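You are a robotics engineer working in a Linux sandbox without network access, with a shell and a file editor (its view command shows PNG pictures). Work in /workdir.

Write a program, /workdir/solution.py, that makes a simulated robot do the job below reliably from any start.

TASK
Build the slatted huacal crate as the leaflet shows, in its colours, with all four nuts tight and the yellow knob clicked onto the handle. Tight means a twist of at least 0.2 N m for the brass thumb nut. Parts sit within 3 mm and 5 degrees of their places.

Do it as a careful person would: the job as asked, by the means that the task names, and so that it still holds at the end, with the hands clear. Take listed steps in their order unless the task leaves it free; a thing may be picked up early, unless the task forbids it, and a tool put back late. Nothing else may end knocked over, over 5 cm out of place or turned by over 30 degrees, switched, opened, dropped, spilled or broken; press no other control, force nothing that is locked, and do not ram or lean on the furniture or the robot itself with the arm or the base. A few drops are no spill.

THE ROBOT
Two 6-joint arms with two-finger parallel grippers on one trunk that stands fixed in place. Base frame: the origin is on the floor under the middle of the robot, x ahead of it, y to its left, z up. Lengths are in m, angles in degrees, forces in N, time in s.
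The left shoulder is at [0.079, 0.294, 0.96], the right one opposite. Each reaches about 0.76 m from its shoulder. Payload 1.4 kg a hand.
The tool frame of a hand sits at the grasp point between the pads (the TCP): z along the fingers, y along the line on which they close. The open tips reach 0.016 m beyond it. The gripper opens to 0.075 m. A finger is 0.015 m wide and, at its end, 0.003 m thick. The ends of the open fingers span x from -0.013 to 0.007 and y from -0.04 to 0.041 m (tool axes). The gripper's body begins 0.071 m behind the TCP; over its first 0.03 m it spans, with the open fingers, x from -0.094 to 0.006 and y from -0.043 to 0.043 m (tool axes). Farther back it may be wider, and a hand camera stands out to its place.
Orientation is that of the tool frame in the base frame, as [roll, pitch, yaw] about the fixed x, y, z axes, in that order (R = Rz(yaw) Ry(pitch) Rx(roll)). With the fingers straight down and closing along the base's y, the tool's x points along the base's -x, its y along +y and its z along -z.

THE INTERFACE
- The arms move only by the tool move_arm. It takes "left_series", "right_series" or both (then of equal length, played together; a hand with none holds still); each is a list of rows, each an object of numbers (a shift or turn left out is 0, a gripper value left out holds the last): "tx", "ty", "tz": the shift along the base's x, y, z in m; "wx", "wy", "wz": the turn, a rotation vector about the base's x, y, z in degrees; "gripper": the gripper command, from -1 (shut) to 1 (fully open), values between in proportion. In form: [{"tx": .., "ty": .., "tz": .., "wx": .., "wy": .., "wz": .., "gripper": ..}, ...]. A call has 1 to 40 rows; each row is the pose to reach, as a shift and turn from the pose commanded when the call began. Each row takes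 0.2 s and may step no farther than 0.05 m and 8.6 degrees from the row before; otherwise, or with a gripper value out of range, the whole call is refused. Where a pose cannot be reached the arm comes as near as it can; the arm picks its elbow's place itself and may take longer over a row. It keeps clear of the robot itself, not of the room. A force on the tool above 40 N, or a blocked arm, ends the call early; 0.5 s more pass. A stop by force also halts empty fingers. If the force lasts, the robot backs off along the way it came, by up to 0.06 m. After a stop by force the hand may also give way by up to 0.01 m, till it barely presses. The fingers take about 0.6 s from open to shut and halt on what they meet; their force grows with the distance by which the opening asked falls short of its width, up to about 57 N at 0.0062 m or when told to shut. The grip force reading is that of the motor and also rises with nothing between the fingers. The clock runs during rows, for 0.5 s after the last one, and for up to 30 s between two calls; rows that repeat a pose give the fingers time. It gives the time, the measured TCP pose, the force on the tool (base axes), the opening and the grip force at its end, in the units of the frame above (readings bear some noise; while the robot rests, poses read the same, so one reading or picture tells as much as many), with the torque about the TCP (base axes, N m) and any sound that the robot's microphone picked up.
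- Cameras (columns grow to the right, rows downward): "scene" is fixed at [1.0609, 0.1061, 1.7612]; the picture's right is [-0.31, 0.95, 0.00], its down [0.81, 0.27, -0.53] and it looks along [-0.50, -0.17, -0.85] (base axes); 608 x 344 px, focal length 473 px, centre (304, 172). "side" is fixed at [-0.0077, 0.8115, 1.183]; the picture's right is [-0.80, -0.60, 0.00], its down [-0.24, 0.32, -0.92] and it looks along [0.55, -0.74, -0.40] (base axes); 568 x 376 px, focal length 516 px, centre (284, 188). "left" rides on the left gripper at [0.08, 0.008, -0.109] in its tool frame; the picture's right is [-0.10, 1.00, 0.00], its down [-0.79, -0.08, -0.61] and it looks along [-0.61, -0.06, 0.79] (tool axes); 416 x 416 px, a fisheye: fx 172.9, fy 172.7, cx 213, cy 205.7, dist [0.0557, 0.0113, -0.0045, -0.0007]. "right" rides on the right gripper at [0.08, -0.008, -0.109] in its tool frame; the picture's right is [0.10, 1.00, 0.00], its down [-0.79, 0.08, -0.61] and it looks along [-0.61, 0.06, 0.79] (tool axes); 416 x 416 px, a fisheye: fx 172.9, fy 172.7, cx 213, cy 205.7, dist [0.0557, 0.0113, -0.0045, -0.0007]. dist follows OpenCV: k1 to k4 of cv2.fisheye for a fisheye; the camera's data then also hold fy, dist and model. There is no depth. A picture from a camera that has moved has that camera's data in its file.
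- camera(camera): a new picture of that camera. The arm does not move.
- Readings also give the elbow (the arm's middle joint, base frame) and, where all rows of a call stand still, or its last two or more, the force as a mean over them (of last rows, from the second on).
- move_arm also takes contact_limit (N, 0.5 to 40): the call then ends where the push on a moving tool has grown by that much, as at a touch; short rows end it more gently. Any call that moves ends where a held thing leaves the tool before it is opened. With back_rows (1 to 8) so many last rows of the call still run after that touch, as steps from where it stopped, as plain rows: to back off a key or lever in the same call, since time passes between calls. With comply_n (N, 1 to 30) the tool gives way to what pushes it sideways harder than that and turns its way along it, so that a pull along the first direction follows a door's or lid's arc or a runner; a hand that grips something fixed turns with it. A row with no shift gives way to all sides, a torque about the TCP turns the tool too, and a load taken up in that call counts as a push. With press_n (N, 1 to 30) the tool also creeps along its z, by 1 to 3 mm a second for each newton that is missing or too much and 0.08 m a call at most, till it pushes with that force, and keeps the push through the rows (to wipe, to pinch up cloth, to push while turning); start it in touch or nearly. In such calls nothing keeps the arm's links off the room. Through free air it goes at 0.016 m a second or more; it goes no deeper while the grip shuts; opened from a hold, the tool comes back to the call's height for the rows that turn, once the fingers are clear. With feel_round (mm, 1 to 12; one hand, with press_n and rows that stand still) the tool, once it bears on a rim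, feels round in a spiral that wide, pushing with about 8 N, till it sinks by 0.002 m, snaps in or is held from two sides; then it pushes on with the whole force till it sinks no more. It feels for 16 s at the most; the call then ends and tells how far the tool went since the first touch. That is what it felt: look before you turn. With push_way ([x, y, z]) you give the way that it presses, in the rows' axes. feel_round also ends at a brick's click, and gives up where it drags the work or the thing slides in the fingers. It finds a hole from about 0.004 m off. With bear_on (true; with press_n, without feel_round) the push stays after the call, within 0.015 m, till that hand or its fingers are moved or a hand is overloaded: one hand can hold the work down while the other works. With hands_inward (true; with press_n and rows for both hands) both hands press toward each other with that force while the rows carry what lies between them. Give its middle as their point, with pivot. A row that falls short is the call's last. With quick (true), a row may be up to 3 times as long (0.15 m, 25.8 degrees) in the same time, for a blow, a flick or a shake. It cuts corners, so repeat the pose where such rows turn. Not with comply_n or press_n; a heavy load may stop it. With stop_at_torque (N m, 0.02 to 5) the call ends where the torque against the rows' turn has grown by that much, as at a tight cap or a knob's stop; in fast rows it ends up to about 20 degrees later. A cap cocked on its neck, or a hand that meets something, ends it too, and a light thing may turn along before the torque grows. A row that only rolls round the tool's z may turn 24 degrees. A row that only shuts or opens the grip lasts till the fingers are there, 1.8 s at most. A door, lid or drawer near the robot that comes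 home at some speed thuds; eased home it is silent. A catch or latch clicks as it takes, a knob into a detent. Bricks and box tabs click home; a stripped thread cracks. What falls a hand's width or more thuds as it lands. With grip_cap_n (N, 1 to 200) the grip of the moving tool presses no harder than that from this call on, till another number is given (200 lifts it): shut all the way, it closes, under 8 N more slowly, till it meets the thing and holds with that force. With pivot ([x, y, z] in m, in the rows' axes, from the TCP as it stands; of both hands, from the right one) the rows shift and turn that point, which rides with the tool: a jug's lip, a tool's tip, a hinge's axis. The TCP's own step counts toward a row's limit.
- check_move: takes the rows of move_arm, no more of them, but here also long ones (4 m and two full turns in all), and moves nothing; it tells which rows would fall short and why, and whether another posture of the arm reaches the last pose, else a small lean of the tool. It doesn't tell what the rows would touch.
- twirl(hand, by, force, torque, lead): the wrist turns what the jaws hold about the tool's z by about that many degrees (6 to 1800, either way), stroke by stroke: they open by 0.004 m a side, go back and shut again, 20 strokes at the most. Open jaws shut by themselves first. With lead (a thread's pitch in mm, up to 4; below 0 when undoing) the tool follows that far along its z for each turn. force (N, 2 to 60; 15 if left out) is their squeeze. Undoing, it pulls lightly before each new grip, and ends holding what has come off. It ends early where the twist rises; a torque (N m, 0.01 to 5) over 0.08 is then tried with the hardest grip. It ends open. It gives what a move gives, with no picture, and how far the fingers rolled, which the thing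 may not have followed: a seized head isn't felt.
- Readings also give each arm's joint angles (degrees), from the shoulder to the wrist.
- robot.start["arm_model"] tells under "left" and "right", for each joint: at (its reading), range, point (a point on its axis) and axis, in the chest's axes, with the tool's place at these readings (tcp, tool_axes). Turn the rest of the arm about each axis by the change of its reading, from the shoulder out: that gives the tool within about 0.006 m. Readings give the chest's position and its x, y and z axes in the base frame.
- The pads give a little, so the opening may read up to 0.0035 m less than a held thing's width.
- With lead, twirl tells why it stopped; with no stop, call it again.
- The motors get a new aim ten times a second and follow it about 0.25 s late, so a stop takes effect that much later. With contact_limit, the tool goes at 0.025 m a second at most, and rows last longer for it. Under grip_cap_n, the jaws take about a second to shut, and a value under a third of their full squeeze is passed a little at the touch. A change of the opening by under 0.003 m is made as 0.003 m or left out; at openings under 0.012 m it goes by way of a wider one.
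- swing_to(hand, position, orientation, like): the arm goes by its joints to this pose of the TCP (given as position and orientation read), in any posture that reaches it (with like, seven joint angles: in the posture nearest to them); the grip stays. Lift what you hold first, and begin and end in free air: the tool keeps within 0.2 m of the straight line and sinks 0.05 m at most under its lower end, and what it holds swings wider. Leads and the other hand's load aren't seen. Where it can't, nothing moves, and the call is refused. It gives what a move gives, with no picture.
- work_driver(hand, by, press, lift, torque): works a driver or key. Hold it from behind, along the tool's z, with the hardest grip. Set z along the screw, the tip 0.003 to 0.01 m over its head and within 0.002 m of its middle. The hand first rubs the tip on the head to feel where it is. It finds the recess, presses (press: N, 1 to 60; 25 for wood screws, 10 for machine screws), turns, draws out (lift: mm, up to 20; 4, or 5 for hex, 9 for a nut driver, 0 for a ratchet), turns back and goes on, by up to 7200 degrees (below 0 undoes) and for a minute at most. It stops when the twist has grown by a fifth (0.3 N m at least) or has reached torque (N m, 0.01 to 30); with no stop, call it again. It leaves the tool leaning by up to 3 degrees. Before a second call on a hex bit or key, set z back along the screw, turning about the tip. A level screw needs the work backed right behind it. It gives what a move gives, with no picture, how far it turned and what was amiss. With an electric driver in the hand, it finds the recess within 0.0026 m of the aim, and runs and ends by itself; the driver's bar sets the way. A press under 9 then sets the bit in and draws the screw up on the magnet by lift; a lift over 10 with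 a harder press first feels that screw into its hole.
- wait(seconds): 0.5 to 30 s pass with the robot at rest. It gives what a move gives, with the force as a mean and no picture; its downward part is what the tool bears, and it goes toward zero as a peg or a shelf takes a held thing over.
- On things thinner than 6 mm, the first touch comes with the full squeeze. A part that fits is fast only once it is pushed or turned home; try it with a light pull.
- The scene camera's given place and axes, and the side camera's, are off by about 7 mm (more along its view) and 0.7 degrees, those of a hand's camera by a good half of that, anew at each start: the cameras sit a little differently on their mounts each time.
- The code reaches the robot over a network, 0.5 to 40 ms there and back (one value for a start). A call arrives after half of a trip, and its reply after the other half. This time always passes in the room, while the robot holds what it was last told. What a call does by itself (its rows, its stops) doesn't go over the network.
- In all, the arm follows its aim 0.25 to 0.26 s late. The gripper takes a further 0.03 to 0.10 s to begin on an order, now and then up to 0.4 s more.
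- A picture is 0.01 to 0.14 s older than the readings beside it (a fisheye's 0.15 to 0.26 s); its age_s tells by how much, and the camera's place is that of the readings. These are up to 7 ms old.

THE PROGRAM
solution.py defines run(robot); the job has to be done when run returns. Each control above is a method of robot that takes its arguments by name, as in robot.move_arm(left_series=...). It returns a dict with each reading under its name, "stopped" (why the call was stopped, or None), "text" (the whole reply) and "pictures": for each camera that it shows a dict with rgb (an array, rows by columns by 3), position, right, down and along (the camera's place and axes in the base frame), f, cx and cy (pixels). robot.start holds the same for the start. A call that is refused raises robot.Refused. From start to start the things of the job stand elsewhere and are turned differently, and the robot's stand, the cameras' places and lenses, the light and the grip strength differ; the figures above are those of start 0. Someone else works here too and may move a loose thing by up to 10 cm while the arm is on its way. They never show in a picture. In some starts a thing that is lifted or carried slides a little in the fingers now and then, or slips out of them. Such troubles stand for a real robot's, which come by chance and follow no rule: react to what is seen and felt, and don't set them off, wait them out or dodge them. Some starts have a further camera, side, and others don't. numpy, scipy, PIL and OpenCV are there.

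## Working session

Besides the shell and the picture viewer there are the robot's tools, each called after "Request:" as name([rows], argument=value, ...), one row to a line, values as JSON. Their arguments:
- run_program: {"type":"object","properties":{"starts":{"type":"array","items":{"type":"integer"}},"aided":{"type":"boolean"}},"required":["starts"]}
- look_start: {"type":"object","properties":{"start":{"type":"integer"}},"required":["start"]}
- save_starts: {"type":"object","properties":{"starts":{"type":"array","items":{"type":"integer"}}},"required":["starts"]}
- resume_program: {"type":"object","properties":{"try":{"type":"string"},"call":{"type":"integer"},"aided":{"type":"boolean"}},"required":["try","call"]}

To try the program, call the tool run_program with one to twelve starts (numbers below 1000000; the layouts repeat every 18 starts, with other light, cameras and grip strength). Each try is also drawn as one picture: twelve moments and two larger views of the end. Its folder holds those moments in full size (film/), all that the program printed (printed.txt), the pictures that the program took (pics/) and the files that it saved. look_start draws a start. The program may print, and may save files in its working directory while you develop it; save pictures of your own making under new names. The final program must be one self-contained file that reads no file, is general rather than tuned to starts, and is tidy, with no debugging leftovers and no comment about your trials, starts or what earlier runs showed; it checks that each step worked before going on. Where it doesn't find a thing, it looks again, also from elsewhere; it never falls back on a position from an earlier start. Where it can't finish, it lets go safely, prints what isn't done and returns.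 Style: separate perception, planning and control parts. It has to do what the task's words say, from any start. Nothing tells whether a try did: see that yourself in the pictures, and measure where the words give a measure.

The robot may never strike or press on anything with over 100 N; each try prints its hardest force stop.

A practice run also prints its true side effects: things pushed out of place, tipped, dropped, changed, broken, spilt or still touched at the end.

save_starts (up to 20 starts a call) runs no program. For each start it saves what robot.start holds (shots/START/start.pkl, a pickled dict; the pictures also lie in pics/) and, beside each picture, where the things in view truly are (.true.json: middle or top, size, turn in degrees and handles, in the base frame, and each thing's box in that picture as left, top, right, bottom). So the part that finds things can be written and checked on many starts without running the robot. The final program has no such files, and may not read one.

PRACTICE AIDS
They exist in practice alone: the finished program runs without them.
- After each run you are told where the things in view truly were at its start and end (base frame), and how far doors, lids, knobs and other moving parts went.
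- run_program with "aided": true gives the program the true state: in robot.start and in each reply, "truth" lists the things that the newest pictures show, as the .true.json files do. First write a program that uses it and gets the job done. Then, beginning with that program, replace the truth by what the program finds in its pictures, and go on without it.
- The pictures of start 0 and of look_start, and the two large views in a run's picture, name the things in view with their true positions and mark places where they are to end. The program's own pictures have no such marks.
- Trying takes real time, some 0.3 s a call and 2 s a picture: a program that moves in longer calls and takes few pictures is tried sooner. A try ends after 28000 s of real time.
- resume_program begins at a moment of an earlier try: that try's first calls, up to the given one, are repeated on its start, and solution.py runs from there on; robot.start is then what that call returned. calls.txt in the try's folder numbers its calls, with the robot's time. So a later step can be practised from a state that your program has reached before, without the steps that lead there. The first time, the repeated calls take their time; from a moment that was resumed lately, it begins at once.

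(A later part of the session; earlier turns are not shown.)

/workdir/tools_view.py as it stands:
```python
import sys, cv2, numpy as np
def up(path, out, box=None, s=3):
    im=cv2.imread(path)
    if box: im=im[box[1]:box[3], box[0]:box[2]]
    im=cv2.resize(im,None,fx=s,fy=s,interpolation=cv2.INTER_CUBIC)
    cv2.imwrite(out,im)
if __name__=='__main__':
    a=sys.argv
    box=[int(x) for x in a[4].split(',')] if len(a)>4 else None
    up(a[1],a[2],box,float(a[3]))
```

View /workdir/tmp/scene0.png

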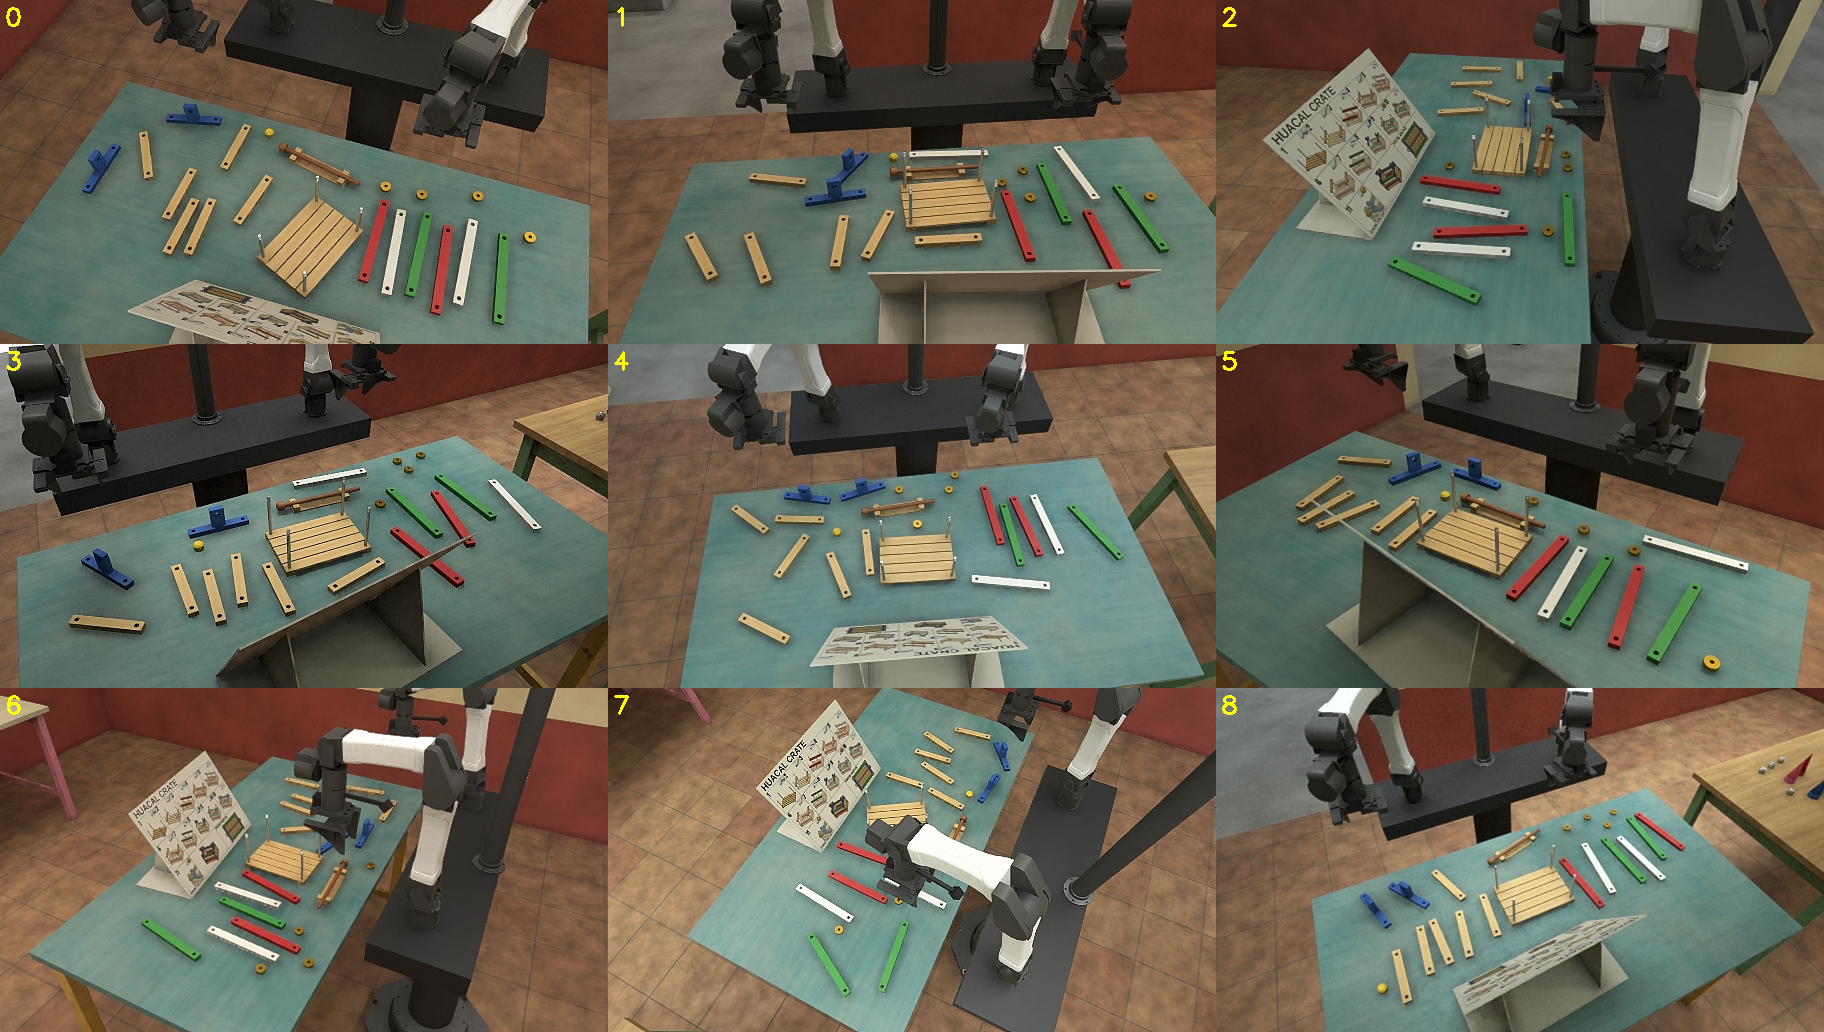

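View /workdir/tmp/scene1.png

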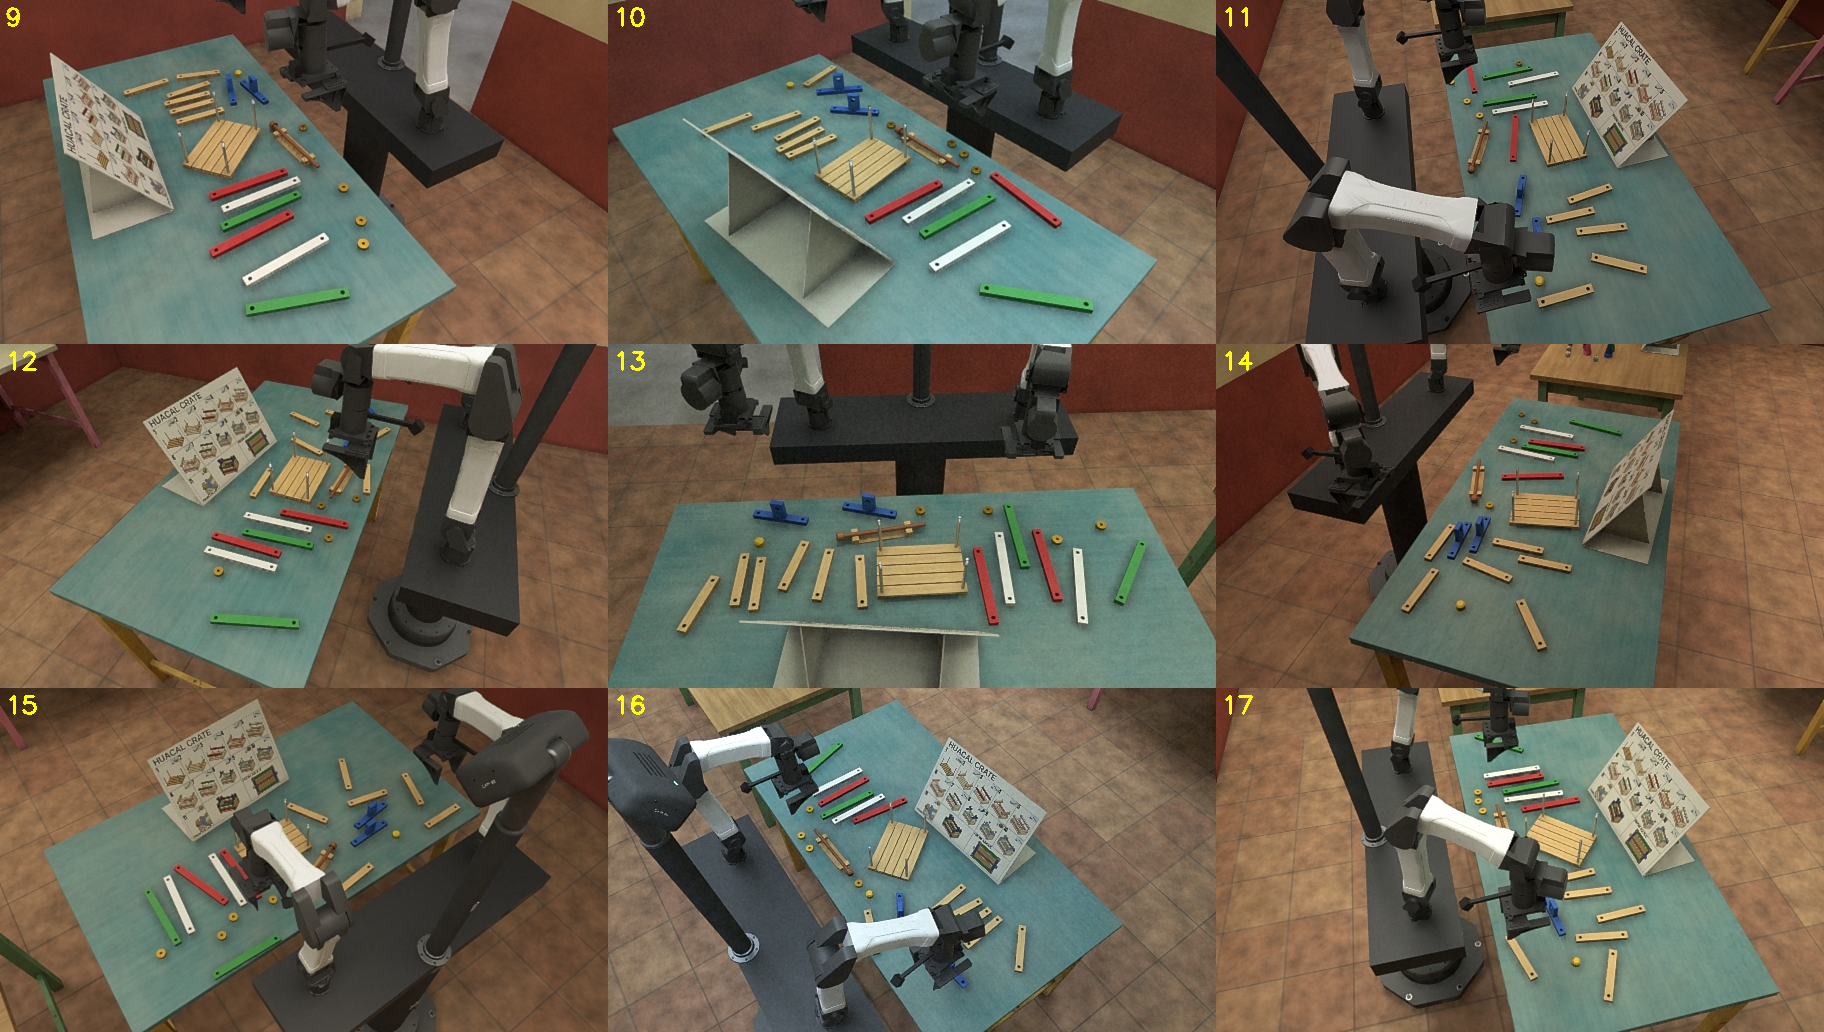

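View /workdir/tmp/side0.png

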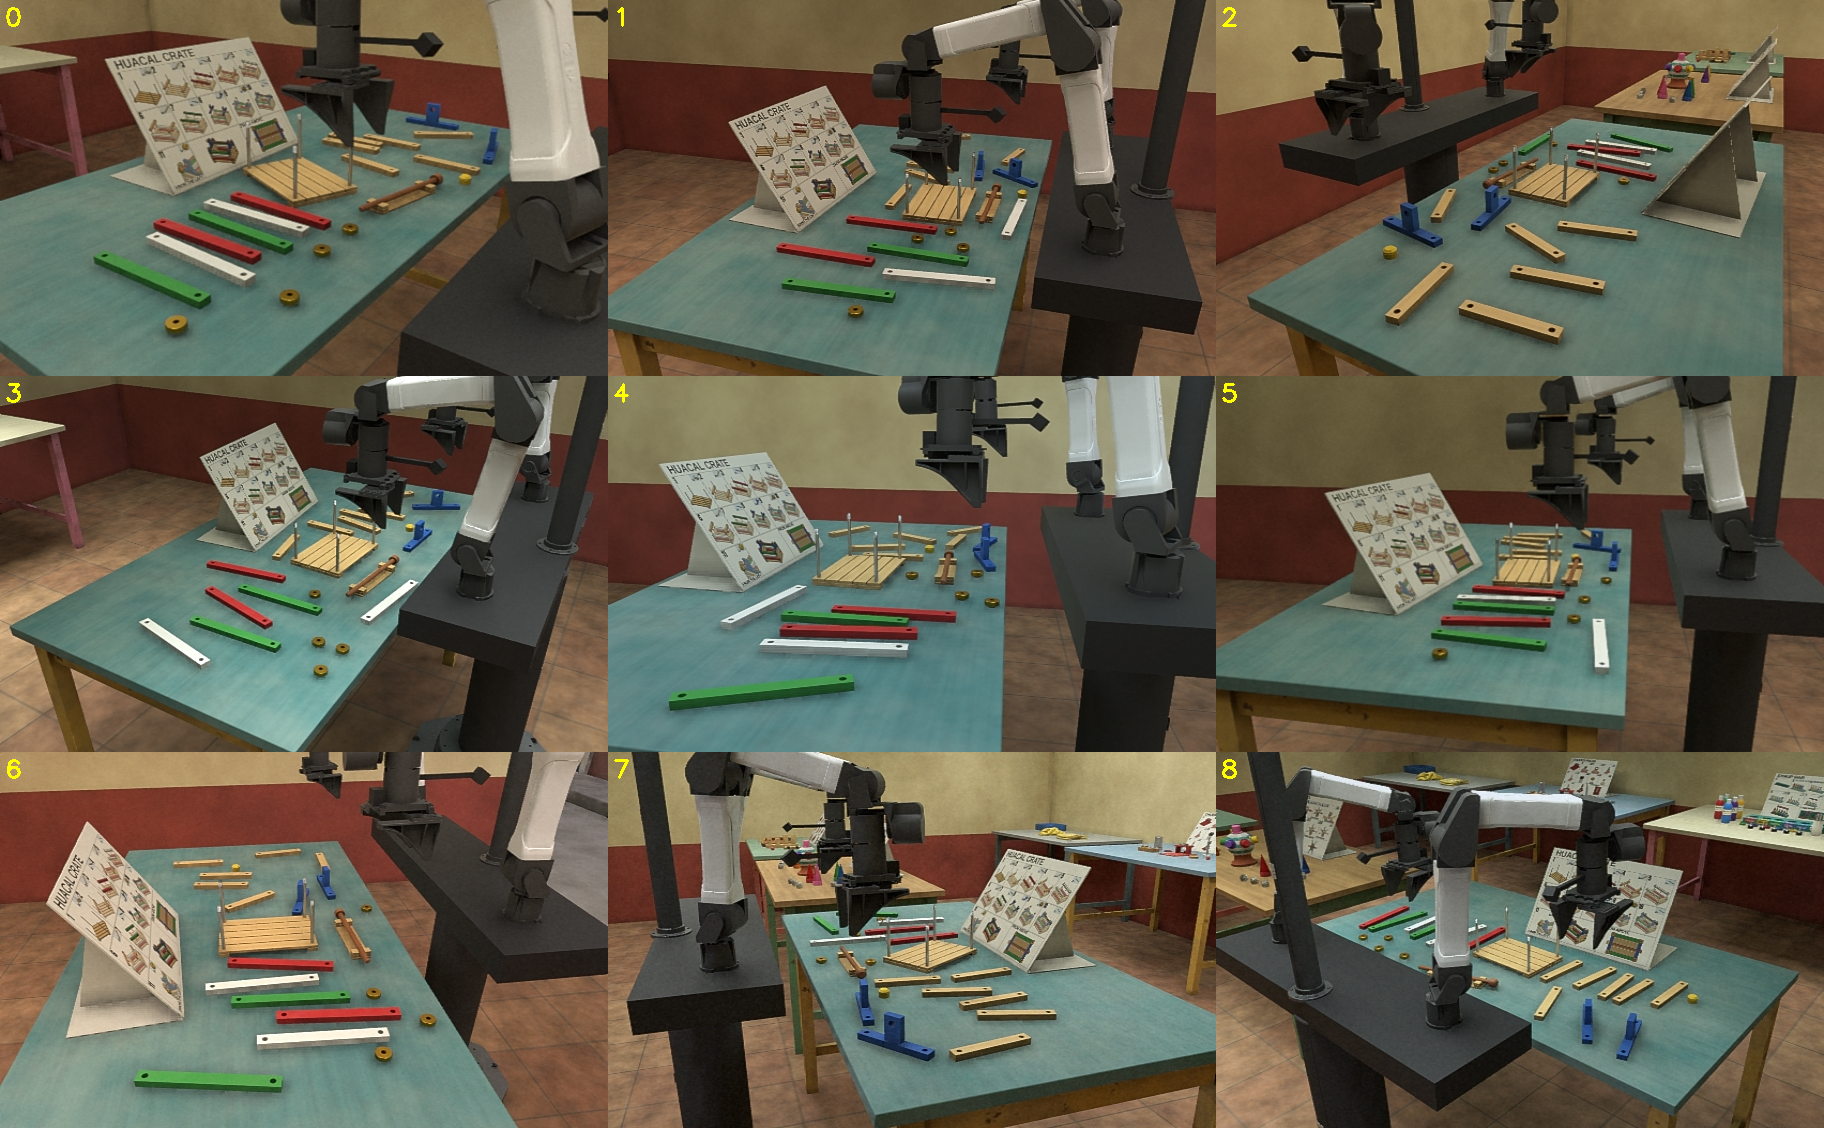

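```bash
cd /workdir; cat > tmp/tab.py <<'E'
import json, glob
for s in range(18):
    th={}
    for f in glob.glob(f'shots/{s}/pics/*.true.json'):
        for t in json.load(open(f))['things']:
            th[(t['name'],tuple(t['centre']))]=t
    print('---',s, len(th))
    line=''
    for k,t in sorted(th.items()):
        n=t['name'].split()[0][:5]
        line+=f"{n}({t['centre'][0]:.2f},{t['centre'][1]:.2f},{t['yaw']:.0f}) "
    print(line)
    print(set((t['name'],tuple(t['size']),tuple(t['foot_top_z'])) for t in th.values() if t['name'] not in ('red slat','white slat','green slat','short slat','blue handle end')))
E
python3 tmp/tab.py
python3 -c "
import cv2, numpy as np, json
ims=[]
for s in range(18):
  for cam in ['side','scene']:
    pass
"
```

```text
--- 0 16
blue(0.37,-0.45,-76) blue(0.59,-0.60,1) green(0.56,0.41,3) green(0.56,0.22,0) huaca(0.63,-0.02,158) red(0.56,0.12,0) red(0.58,0.28,2) short(0.42,-0.30,178) short(0.52,-0.51,34) short(0.56,-0.19,-10) short(0.60,-0.37,0) short(0.67,-0.29,3) short(0.68,-0.33,180) white(0.55,0.33,-1) white(0.58,0.17,3) woode(0.41,-0.07,168) 
{('huacal floor', (0.212, 0.146, 0.127), (0.74, 0.867)), ('wooden handle rod', (0.024, 0.024, 0.234), (0.745, 0.771))}
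--- 1 16
blue(0.28,-0.27,146) blue(0.38,-0.31,-83) green(0.41,0.24,-1) green(0.52,0.41,4) huaca(0.43,-0.04,-88) red(0.51,0.12,-179) red(0.60,0.29,-1) short(0.30,-0.46,-104) short(0.52,-0.20,-24) short(0.53,-0.29,-6) short(0.54,-0.59,32) short(0.55,-0.05,89) short(0.56,-0.47,23) white(0.24,-0.00,87) white(0.35,0.32,7) woode(0.31,-0.05,-180) 
{('huacal floor', (0.212, 0.146, 0.127), (0.74, 0.867)), ('wooden handle rod', (0.024, 0.024, 0.234), (0.745, 0.771))}
--- 2 16
blue(0.34,-0.48,170) blue(0.43,-0.33,-84) green(0.29,0.16,92) green(0.57,0.33,-19) huaca(0.48,-0.12,-91) red(0.49,0.20,9) red(0.58,0.04,175) short(0.32,-0.35,114) short(0.48,-0.62,96) short(0.56,-0.40,155) short(0.64,-0.62,-176) short(0.65,-0.49,-170) short(0.65,-0.30,12) white(0.53,0.25,2) white(0.55,0.13,-7) woode(0.36,-0.12,175) 
{('huacal floor', (0.212, 0.146, 0.127), (0.74, 0.867)), ('wooden handle rod', (0.024, 0.024, 0.234), (0.745, 0.771))}
--- 3 16
blue(0.31,-0.10,-94) blue(0.35,-0.37,31) green(0.47,0.37,0) green(0.48,0.54,1) huaca(0.47,0.10,-93) red(0.54,0.45,-15) red(0.62,0.30,7) short(0.48,-0.23,0) short(0.50,-0.11,166) short(0.50,-0.39,-123) short(0.52,-0.17,-7) short(0.56,-0.04,177) short(0.61,0.13,-80) white(0.25,0.25,82) white(0.56,0.62,-13) woode(0.33,0.18,174) 
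{('huacal floor', (0.212, 0.146, 0.127), (0.74, 0.867)), ('wooden handle rod', (0.024, 0.024, 0.234), (0.745, 0.771))}
--- 4 16
blue(0.30,-0.22,104) blue(0.31,-0.40,75) green(0.52,0.22,0) green(0.54,0.47,-157) huaca(0.56,-0.08,87) red(0.44,0.18,1) red(0.49,0.27,7) short(0.37,-0.57,47) short(0.39,-0.42,-99) short(0.51,-0.43,147) short(0.52,-0.21,2) short(0.59,-0.30,19) short(0.72,-0.50,58) white(0.49,0.34,5) white(0.67,0.18,-103) woode(0.38,-0.11,-177) 
{('huacal floor', (0.212, 0.146, 0.127), (0.74, 0.867)), ('wooden handle rod', (0.024, 0.024, 0.234), (0.745, 0.771))}
--- 5 16
blue(0.29,-0.15,-91) blue(0.35,-0.31,160) green(0.50,0.44,-5) green(0.51,0.27,1) huaca(0.51,-0.00,-88) red(0.50,0.16,177) red(0.51,0.35,8) short(0.38,-0.47,-67) short(0.52,-0.22,2) short(0.54,-0.15,3) short(0.55,-0.45,7) short(0.58,-0.32,-19) short(0.59,-0.39,176) white(0.30,0.42,95) white(0.52,0.22,5) woode(0.39,-0.01,-180) 
{('huacal floor', (0.212, 0.146, 0.127), (0.74, 0.867)), ('wooden handle rod', (0.024, 0.024, 0.234), (0.745, 0.771))}
--- 6 16
blue(0.37,-0.14,-88) blue(0.45,-0.05,73) green(0.52,0.37,-4) green(0.66,0.55,169) huaca(0.55,0.12,180) red(0.44,0.43,-5) red(0.53,0.25,-12) short(0.34,-0.32,90) short(0.47,-0.43,9) short(0.58,-0.07,34) short(0.64,-0.26,-6) short(0.66,-0.18,-7) short(0.73,-0.37,0) white(0.48,0.48,-3) white(0.57,0.32,1) woode(0.36,0.16,-177) 
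{('huacal floor', (0.212, 0.146, 0.127), (0.74, 0.867)), ('wooden handle rod', (0.024, 0.024, 0.234), (0.745, 0.771))}
--- 7 16
blue(0.32,-0.34,-98) blue(0.34,-0.51,127) green(0.37,0.38,97) green(0.53,0.48,-27) huaca(0.57,-0.05,-148) red(0.57,0.23,-1) red(0.61,0.12,4) short(0.45,-0.22,171) short(0.49,-0.58,7) short(0.53,-0.32,-15) short(0.58,-0.39,-176) short(0.59,-0.47,-18) short(0.63,-0.23,4) white(0.40,0.17,-3) white(0.64,0.33,-6) woode(0.36,-0.05,-180) 
{('huacal floor', (0.212, 0.146, 0.127), (0.74, 0.867)), ('wooden handle rod', (0.024, 0.024, 0.234), (0.745, 0.771))}
--- 8 16
blue(0.37,-0.42,-146) blue(0.38,-0.53,19) green(0.48,0.40,-3) green(0.53,0.27,3) huaca(0.53,-0.07,-90) red(0.47,0.47,10) red(0.55,0.09,5) short(0.39,-0.30,20) short(0.54,-0.22,-4) short(0.56,-0.38,3) short(0.57,-0.31,-7) short(0.57,-0.43,-4) short(0.61,-0.50,-1) white(0.53,0.17,-7) white(0.55,0.32,5) woode(0.33,-0.04,-163) 
{('huacal floor', (0.212, 0.146, 0.127), (0.74, 0.867)), ('wooden handle rod', (0.024, 0.024, 0.234), (0.745, 0.771))}
--- 9 16
blue(0.35,-0.22,98) blue(0.41,-0.26,-105) green(0.54,0.27,2) green(0.57,0.52,162) huaca(0.54,-0.00,43) red(0.53,0.17,-3) red(0.58,0.32,4) short(0.48,-0.40,-15) short(0.54,-0.33,5) short(0.55,-0.17,-2) short(0.55,-0.23,-2) short(0.56,-0.28,-3) short(0.66,-0.41,-176) white(0.52,0.22,0) white(0.55,0.42,5) woode(0.36,0.09,-172) 
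{('huacal floor', (0.212, 0.146, 0.127), (0.74, 0.867)), ('wooden handle rod', (0.024, 0.024, 0.234), (0.745, 0.771))}
--- 10 16
blue(0.30,-0.32,148) blue(0.34,-0.19,131) green(0.43,0.33,-7) green(0.48,0.58,127) huaca(0.48,0.04,-172) red(0.27,0.40,-96) red(0.49,0.21,-7) short(0.30,-0.44,16) short(0.52,-0.22,4) short(0.54,-0.12,-4) short(0.54,-0.17,2) short(0.55,-0.30,173) short(0.66,-0.38,-3) white(0.43,0.27,-3) white(0.47,0.41,-8) woode(0.31,0.10,-177) 
{('huacal floor', (0.212, 0.146, 0.127), (0.74, 0.867)), ('wooden handle rod', (0.024, 0.024, 0.234), (0.745, 0.771))}
--- 11 16
blue(0.47,-0.06,-112) blue(0.48,-0.23,80) green(0.54,0.38,-1) green(0.56,0.54,4) huaca(0.65,0.13,93) red(0.41,0.56,89) red(0.51,0.18,-106) short(0.37,-0.19,-95) short(0.51,-0.39,1) short(0.60,-0.17,0) short(0.67,-0.24,-7) short(0.68,-0.35,152) short(0.68,-0.11,7) white(0.56,0.32,0) white(0.66,0.47,5) woode(0.38,0.16,156) 
{('huacal floor', (0.212, 0.146, 0.127), (0.74, 0.867)), ('wooden handle rod', (0.024, 0.024, 0.234), (0.745, 0.771))}
--- 12 16
blue(0.47,-0.24,86) blue(0.47,-0.50,-47) green(0.47,0.58,17) green(0.52,0.33,6) huaca(0.56,0.05,-90) red(0.45,0.21,6) red(0.60,0.38,2) short(0.35,-0.03,104) short(0.37,-0.29,63) short(0.55,-0.39,-12) short(0.61,-0.13,-20) short(0.68,0.12,92) short(0.69,-0.31,-19) white(0.55,0.27,4) white(0.59,0.43,3) woode(0.42,0.00,176) 
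{('huacal floor', (0.212, 0.146, 0.127), (0.74, 0.867)), ('wooden handle rod', (0.024, 0.024, 0.234), (0.745, 0.771))}
--- 13 16
blue(0.31,-0.16,74) blue(0.33,-0.40,76) green(0.42,0.22,-179) green(0.55,0.48,144) huaca(0.52,-0.04,-90) red(0.52,0.27,0) red(0.57,0.11,1) short(0.49,-0.35,-16) short(0.52,-0.28,171) short(0.52,-0.47,1) short(0.54,-0.43,-179) short(0.54,-0.18,3) short(0.59,-0.55,164) white(0.52,0.17,-3) white(0.58,0.34,166) woode(0.39,-0.13,-172) 
{('huacal floor', (0.212, 0.146, 0.127), (0.74, 0.867)), ('wooden handle rod', (0.024, 0.024, 0.234), (0.745, 0.771))}
--- 14 16
blue(0.43,-0.36,-87) blue(0.48,-0.32,-86) green(0.56,0.17,0) green(0.70,0.39,170) huaca(0.64,-0.16,-168) red(0.55,-0.00,-160) red(0.58,0.22,4) short(0.38,-0.39,-94) short(0.41,-0.57,-96) short(0.55,-0.45,-11) short(0.60,-0.34,1) short(0.69,-0.38,1) short(0.71,-0.59,128) white(0.49,0.12,176) white(0.52,0.29,177) woode(0.38,-0.09,-163) 
{('huacal floor', (0.212, 0.146, 0.127), (0.74, 0.867)), ('wooden handle rod', (0.024, 0.024, 0.234), (0.745, 0.771))}
--- 15 16
blue(0.40,-0.17,-87) blue(0.46,-0.22,-82) green(0.27,0.39,-92) green(0.52,0.54,-1) huaca(0.54,0.13,-90) red(0.51,0.27,1) red(0.55,0.39,18) short(0.29,-0.01,-83) short(0.31,-0.42,91) short(0.46,-0.42,162) short(0.52,-0.26,-103) short(0.59,-0.05,-153) short(0.66,-0.26,-27) white(0.52,0.31,-2) white(0.53,0.48,-7) woode(0.38,0.07,-157) 
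{('huacal floor', (0.212, 0.146, 0.127), (0.74, 0.867)), ('wooden handle rod', (0.024, 0.024, 0.234), (0.745, 0.771))}
--- 16 16
blue(0.40,-0.12,-121) blue(0.42,-0.35,96) green(0.49,0.36,-2) green(0.53,0.61,-161) huaca(0.54,0.09,36) red(0.51,0.42,2) red(0.58,0.27,173) short(0.29,-0.12,69) short(0.56,-0.16,7) short(0.57,-0.22,-5) short(0.57,-0.27,0) short(0.58,-0.32,5) short(0.64,-0.42,44) white(0.52,0.32,0) white(0.52,0.48,0) woode(0.34,0.21,-177) 
{('huacal floor', (0.212, 0.146, 0.127), (0.74, 0.867)), ('wooden handle rod', (0.024, 0.024, 0.234), (0.745, 0.771))}
--- 17 16
blue(0.34,-0.26,66) blue(0.44,-0.33,-83) green(0.44,0.50,141) green(0.51,0.22,2) huaca(0.54,-0.06,-42) red(0.46,0.27,0) red(0.55,0.11,1) short(0.31,-0.44,-74) short(0.53,-0.21,3) short(0.54,-0.55,-116) short(0.55,-0.44,171) short(0.56,-0.28,-5) short(0.63,-0.38,2) white(0.45,0.31,0) white(0.50,0.16,-3) woode(0.36,0.03,-179) 
{('huacal floor', (0.212, 0.146, 0.127), (0.74, 0.867)), ('wooden handle rod', (0.024, 0.024, 0.234), (0.745, 0.771))}
```

Request:
look_start(start=4)

```text
time_s: 0.0
left_position: [0.2991, 0.152, 0.9668]
left_orientation: [-180.0, 0.6, -180.0]
left_force: [0.1, 0.5, 0.5]
left_torque: [0.02, -0.01, -0.01]
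left_grip_width: 0.0749
left_grip_force: 0.0
left_joint angles: [27.7, 10.0, 0.0, 96.7, 72.9, 90.3, 27.7]
left_elbow: [0.1178, 0.269, 1.2199]
right_position: [0.2671, -0.4503, 1.011]
right_orientation: [-179.1, -0.5, -179.9]
right_force: [-0.3, -0.2, -1.2]
right_torque: [-0.01, -0.01, -0.01]
right_grip_width: 0.0749
right_grip_force: 0.0
right_joint angles: [-30.3, 4.8, 0.0, 92.7, 82.5, 91.0, -30.4]
right_elbow: [0.096, -0.321, 1.2229]
chest position: [0.0001, -0.0001, 0.96]
chest axes: [[1.0, -0.0002, 0.0], [0.0002, 1.0, 0.0], [0.0, 0.0, 1.0]]
pictures: runs/002_start4/pics/000_scene.png, runs/002_start4/pics/000_right.png, runs/002_start4/pics/000_left.png, runs/002_start4/pics/000_side.png
```

View /workdir/runs/002_start4/pics/000_scene.png

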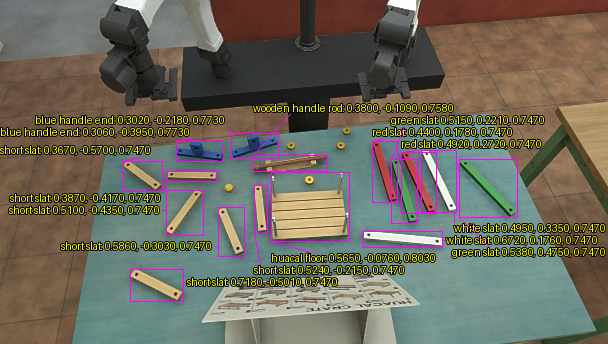

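```bash
cd /workdir; ls -R runs | head -30; python3 tools_view.py shots/4/pics/000_left.png tmp/a.png 3; python3 tools_view.py shots/4/pics/000_right.png tmp/b.png 3
```

```text
runs:
002_start4

runs/002_start4:
pics

runs/002_start4/pics:
000_left.json
000_left.png
000_right.json
000_right.png
000_scene.json
000_scene.png
000_side.json
000_side.png
```

View /workdir/tmp/a.png

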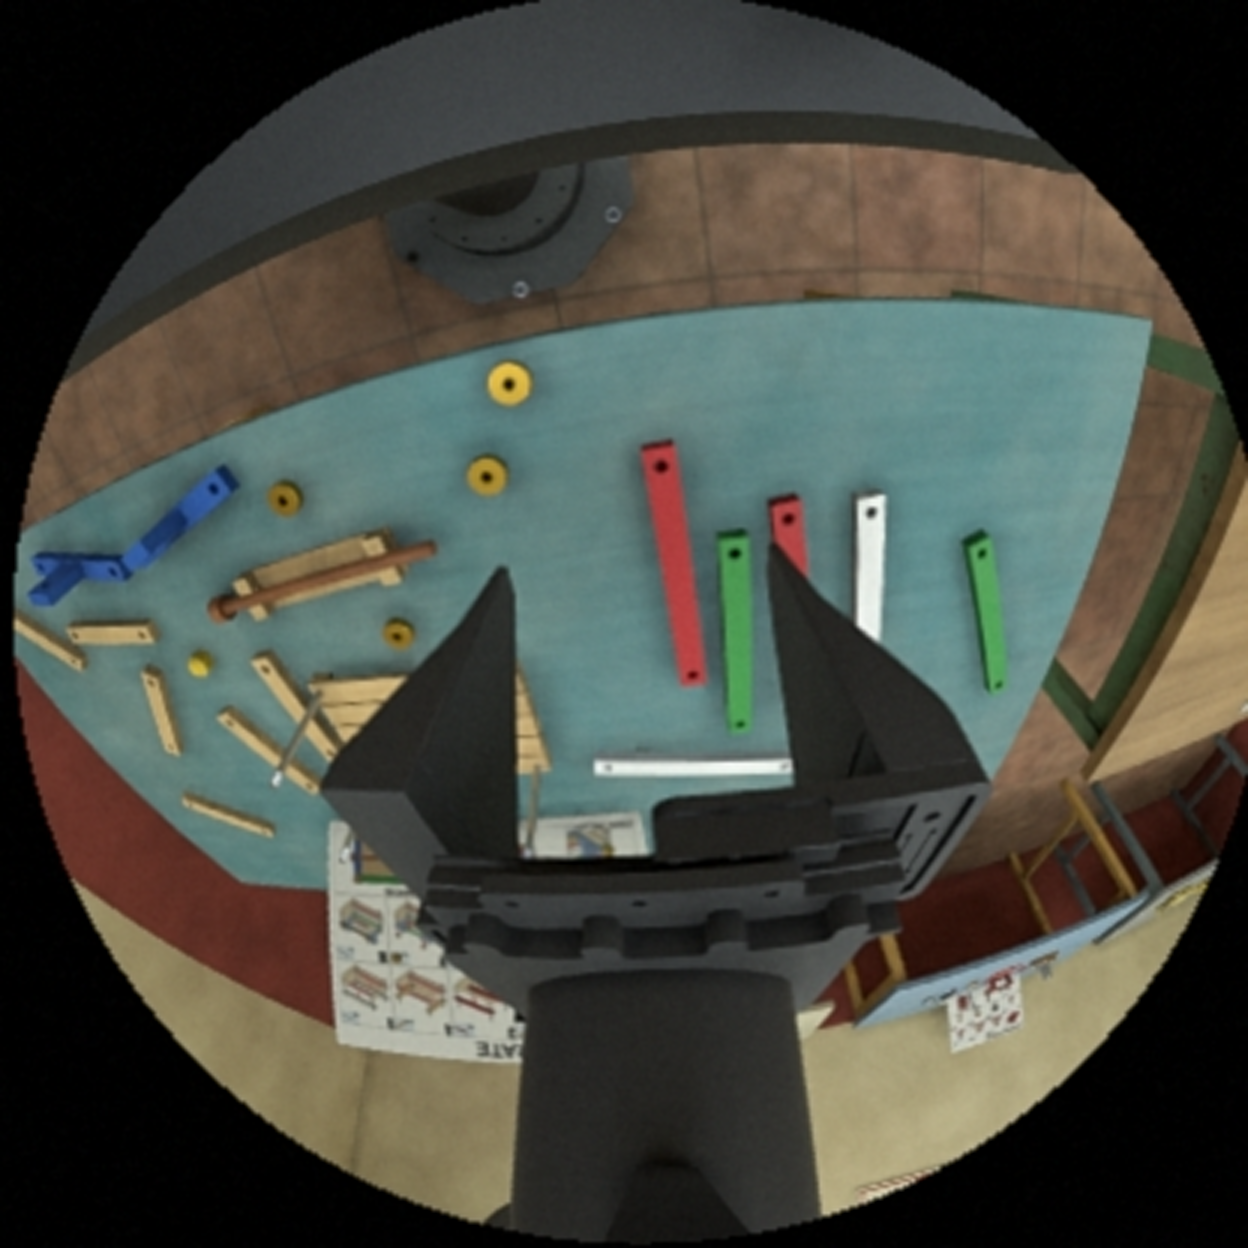

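```bash
cd /workdir; mkdir -p src exp; cat > solution.py <<'E'
import numpy as np, time, os, pickle
from scipy.spatial.transform import Rotation as Rot
def run(robot):
    print(os.getcwd(), os.cpu_count(), [m for m in dir(robot) if not m.startswith('_')])
    def show(r,t0):
        print('== real',round(time.time()-t0,2),'keys',[k for k in r if k not in robot.start], 'pics', list(r.get('pictures',{})))
        print(r['text'])
    t=time.time(); r=robot.move_arm(left_series=[{'tx':0.0}]); show(r,t)
    t=time.time(); r=robot.move_arm(left_series=[{'tx':0.02},{'tx':0.04},{'tx':0.06}]); show(r,t)
    t=time.time(); r=robot.wait(seconds=1); show(r,t)
    t=time.time(); r=robot.camera(camera='left'); show(r,t)
    t=time.time(); r=robot.check_move(left_series=[{'tx':0.3}]); show(r,t)
    t=time.time(); r=robot.move_arm(left_series=[{'tx':0.04*i} for i in range(1,8)]); show(r,t)
    t=time.time(); r=robot.move_arm(left_series=[{'tx':-0.04*i} for i in range(1,5)]); show(r,t)
    t=time.time(); r=robot.swing_to(hand='left',position=[0.6,0.1,1.0],orientation=[-130,0,180]); show(r,t)
    t=time.time(); r=robot.camera(camera='scene'); show(r,t)
    t=time.time(); r=robot.camera(camera='left'); show(r,t)
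    print(r.get('truth'))
E
```

```text
(no output)
```

Request:
run_program(starts=[0], aided=true)

```text
start 0: the program crashed; ended at 6 s after 8 calls; force stops 0; side effects: none; picture: runs/003_start0/film.png
truly, at the start (base frame, m): huacal floor middle [0.626, -0.023, 0.803], turned 158.0 degrees; short slat middle [0.557, -0.194, 0.747], turned -10.0 degrees; short slat middle [0.665, -0.287, 0.747], turned 3.0 degrees; red slat middle [0.585, 0.278, 0.747], turned 2.0 degrees; red slat middle [0.565, 0.115, 0.747], turned 0.0 degrees; short slat middle [0.679, -0.33, 0.747], turned 180.0 degrees; short slat middle [0.6, -0.374, 0.747], turned 0.0 degrees; white slat middle [0.579, 0.165, 0.747], turned 3.0 degrees; white slat middle [0.55, 0.326, 0.747], turned -1.0 degrees; short slat middle [0.423, -0.298, 0.747], turned 178.0 degrees; short slat middle [0.523, -0.511, 0.747], turned 34.0 degrees; green slat middle [0.562, 0.407, 0.747], turned 3.0 degrees; green slat middle [0.565, 0.221, 0.747], turned 0.0 degrees; blue handle end middle [0.374, -0.446, 0.773], turned -76.0 degrees; blue handle end middle [0.595, -0.601, 0.773], turned 1.0 degrees; wooden handle rod middle [0.413, -0.071, 0.758], turned 168.0 degrees
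truly, at the end (base frame, m): huacal floor middle [0.626, -0.023, 0.803], turned 158.0 degrees; short slat middle [0.557, -0.194, 0.747], turned -10.0 degrees; short slat middle [0.665, -0.287, 0.747], turned 3.0 degrees; red slat middle [0.585, 0.278, 0.747], turned 2.0 degrees; red slat middle [0.565, 0.115, 0.747], turned 0.0 degrees; short slat middle [0.679, -0.33, 0.747], turned 180.0 degrees; short slat middle [0.6, -0.374, 0.747], turned 0.0 degrees; white slat middle [0.579, 0.165, 0.747], turned 3.0 degrees; white slat middle [0.55, 0.326, 0.747], turned -1.0 degrees; short slat middle [0.423, -0.298, 0.747], turned 178.0 degrees; short slat middle [0.523, -0.511, 0.747], turned 34.0 degrees; green slat middle [0.562, 0.407, 0.747], turned 3.0 degrees; green slat middle [0.565, 0.221, 0.747], turned 0.0 degrees; blue handle end middle [0.374, -0.446, 0.773], turned -76.0 degrees; blue handle end middle [0.595, -0.601, 0.773], turned 1.0 degrees; wooden handle rod middle [0.413, -0.071, 0.758], turned 168.0 degrees
ool's z of"] pics []
time_s: 4.4
left_position: [0.4668, 0.1842, 0.9661]
left_orientation: [-179.1, 4.6, -179.9]
left_force: [-4.5, 0.5, -2.3]
left_torque: [-0.05, -0.15, 0.02]
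left_grip_width: 0.075
left_grip_force: 0.1
left_joint angles: [14.5, 42.9, 0.0, 48.1, 84.3, 90.3, 14.6]
left_elbow: [0.253, 0.2503, 1.1528]
left hand out of reach, approached as far as the arm can: row 2 (row 2: joint 4 at its end (1 is at the shoulder); short by 0.04 m and 0.0 degrees)
right_position: [0.2787, -0.4345, 0.9639]
right_orientation: [-179.1, -0.5, 179.9]
right_force: [-0.7, 0.0, 0.3]
right_torque: [-0.02, 0.02, 0.01]
right_grip_width: 0.075
right_grip_force: 0.1
right_joint angles: [-26.6, 5.2, 0.0, 103.0, 71.9, 91.0, -26.4]
right_elbow: [0.099, -0.3201, 1.223]
left joints allow a turn about the tool's z of: [130.0, -100.0]
chest position: [-0.0001, -0.0002, 0.96]
chest axes: [[1.0, 0.0, 0.0], [0.0, 1.0, 0.0], [0.0, 0.0, 1.0]]
== real 0.93 keys ["left joints allow a turn about the tool's z of"] pics []
time_s: 5.7
left_position: [0.2891, 0.1903, 0.9643]
left_orientation: [179.8, -0.1, 179.9]
left_force: [1.7, -1.5, 1.2]
left_torque: [-0.01, -0.01, 0.01]
left_grip_width: 0.075
left_grip_force: 0.2
left_joint angles: [22.0, 5.1, 0.0, 102.9, 72.2, 90.2, 21.9]
left_elbow: [0.1001, 0.2839, 1.223]
right_position: [0.2787, -0.4344, 0.9639]
right_orientation: [-179.1, -0.5, 179.9]
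right_force: [-0.6, -0.7, 1.5]
right_torque: [0.0, -0.01, -0.01]
right_grip_width: 0.075
right_grip_force: 0.0
right_joint angles: [-26.5, 5.1, 0.0, 103.0, 71.9, 91.0, -26.4]
right_elbow: [0.099, -0.3191, 1.2229]
left joints allow a turn about the tool's z of: [150.0, -100.0]
chest position: [-0.0001, -0.0002, 0.96]
chest axes: [[1.0, 0.0, 0.0], [0.0, 1.0, 0.0], [0.0, 0.0, 1.0]]
Traceback (most recent call last):
  File "solution.py", line 15, in run
    t=time.time(); r=robot.swing_to(hand='left',position=[0.6,0.1,1.0],orientation=[-130,0,180]); show(r,t)
                     ~~~~~~~~~~~~~~^^^^^^^^^^^^^^^^^^^^^^^^^^^^^^^^^^^^^^^^^^^^^^^^^^^^^^^^^^^^^
Refused: it found no way there; nothing moved
```

```bash
cd /workdir; ls -R runs/003_start0 | head -40; cat runs/003_start0/calls.txt; grep -v "^right\|^chest" runs/003_start0/printed.txt | head -90
```

```text
runs/003_start0:
calls.txt
film
film.png
pics
printed.txt
solution.py

runs/003_start0/film:
00_0s.png
01_0s.png
02_0s.png
03_6s.png
04_6s.png
05_6s.png
06_6s.png
07_6s.png
08_6s.png
09_6s.png
10_6s.png
11_6s.png

runs/003_start0/pics:
000_left.json
000_left.png
000_right.json
000_right.png
000_scene.json
000_scene.png
000_side.json
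000_side.png
004_left.json
004_left.png
1 0.8 s move_arm
2 1.9 s move_arm
3 3.4 s wait
4 3.4 s camera
5 3.5 s check_move
6 4.4 s move_arm
7 5.7 s move_arm
/workdir/runs/003_start0 2 ['Refused', 'start']
== real 0.59 keys ['left_mean force', 'right_mean force', "left joints allow a turn about the tool's z of"] pics []
time_s: 0.8
left_position: [0.3493, 0.1874, 0.9663]
left_orientation: [179.9, 0.6, 179.9]
left_force: [0.2, 0.0, 0.8]
left_mean force: [-0.3, -0.07, -0.02]
left_torque: [-0.01, -0.01, -0.01]
left_grip_width: 0.075
left_grip_force: 0.0
left_joint angles: [18.8, 17.0, 0.0, 87.9, 74.5, 90.2, 18.7]
left_elbow: [0.1519, 0.2689, 1.2119]
left joints allow a turn about the tool's z of: [140.0, -100.0]
== real 0.81 keys ["left joints allow a turn about the tool's z of"] pics []
time_s: 1.9
left_position: [0.4075, 0.188, 0.9675]
left_orientation: [180.0, 1.0, 180.0]
left_force: [-1.7, -1.0, -0.5]
left_torque: [-0.01, -0.05, -0.02]
left_grip_width: 0.075
left_grip_force: 0.1
left_joint angles: [16.1, 29.9, 0.0, 69.3, 79.8, 90.3, 16.1]
left_elbow: [0.206, 0.258, 1.1889]
left joints allow a turn about the tool's z of: [140.0, -100.0]
== real 0.99 keys ['left_mean force', 'right_mean force'] pics []
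time_s: 3.4
left_position: [0.4078, 0.1878, 0.9676]
left_orientation: [180.0, 1.1, -180.0]
left_force: [-1.3, 0.5, -0.9]
left_mean force: [-1.02, 0.21, -0.56]
left_torque: [0.0, 0.01, 0.03]
left_grip_width: 0.075
left_grip_force: 0.2
left_joint angles: [16.1, 29.9, 0.0, 69.3, 79.7, 90.3, 16.1]
left_elbow: [0.206, 0.258, 1.1889]
== real 0.55 keys ['taken'] pics ['left']
taken
== real 0.12 keys ['left hand would fall short'] pics []
left hand would fall short: row 1 (row 1: joint 4 at its end (1 is at the shoulder); short by 0.257 m and 0.0 degrees; no clear posture reaches the last pose from here)
== real 0.68 keys ['left hand out of reach, approached as far as the arm can', "left joints allow a turn about the tool's z of"] pics []
time_s: 4.4
left_position: [0.4668, 0.1842, 0.9661]
left_orientation: [-179.1, 4.6, -179.9]
left_force: [-4.5, 0.5, -2.3]
left_torque: [-0.05, -0.15, 0.02]
left_grip_width: 0.075
left_grip_force: 0.1
left_joint angles: [14.5, 42.9, 0.0, 48.1, 84.3, 90.3, 14.6]
left_elbow: [0.253, 0.2503, 1.1528]
left hand out of reach, approached as far as the arm can: row 2 (row 2: joint 4 at its end (1 is at the shoulder); short by 0.04 m and 0.0 degrees)
left joints allow a turn about the tool's z of: [130.0, -100.0]
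== real 0.93 keys ["left joints allow a turn about the tool's z of"] pics []
time_s: 5.7
left_position: [0.2891, 0.1903, 0.9643]
left_orientation: [179.8, -0.1, 179.9]
left_force: [1.7, -1.5, 1.2]
left_torque: [-0.01, -0.01, 0.01]
left_grip_width: 0.075
left_grip_force: 0.2
left_joint angles: [22.0, 5.1, 0.0, 102.9, 72.2, 90.2, 21.9]
left_elbow: [0.1001, 0.2839, 1.223]
left joints allow a turn about the tool's z of: [150.0, -100.0]
Traceback (most recent call last):
  File "solution.py", line 15, in run
    t=time.time(); r=robot.swing_to(hand='left',position=[0.6,0.1,1.0],orientation=[-130,0,180]); show(r,t)
                     ~~~~~~~~~~~~~~^^^^^^^^^^^^^^^^^^^^^^^^^^^^^^^^^^^^^^^^^^^^^^^^^^^^^^^^^^^^^
Refused: it found no way there; nothing moved
```

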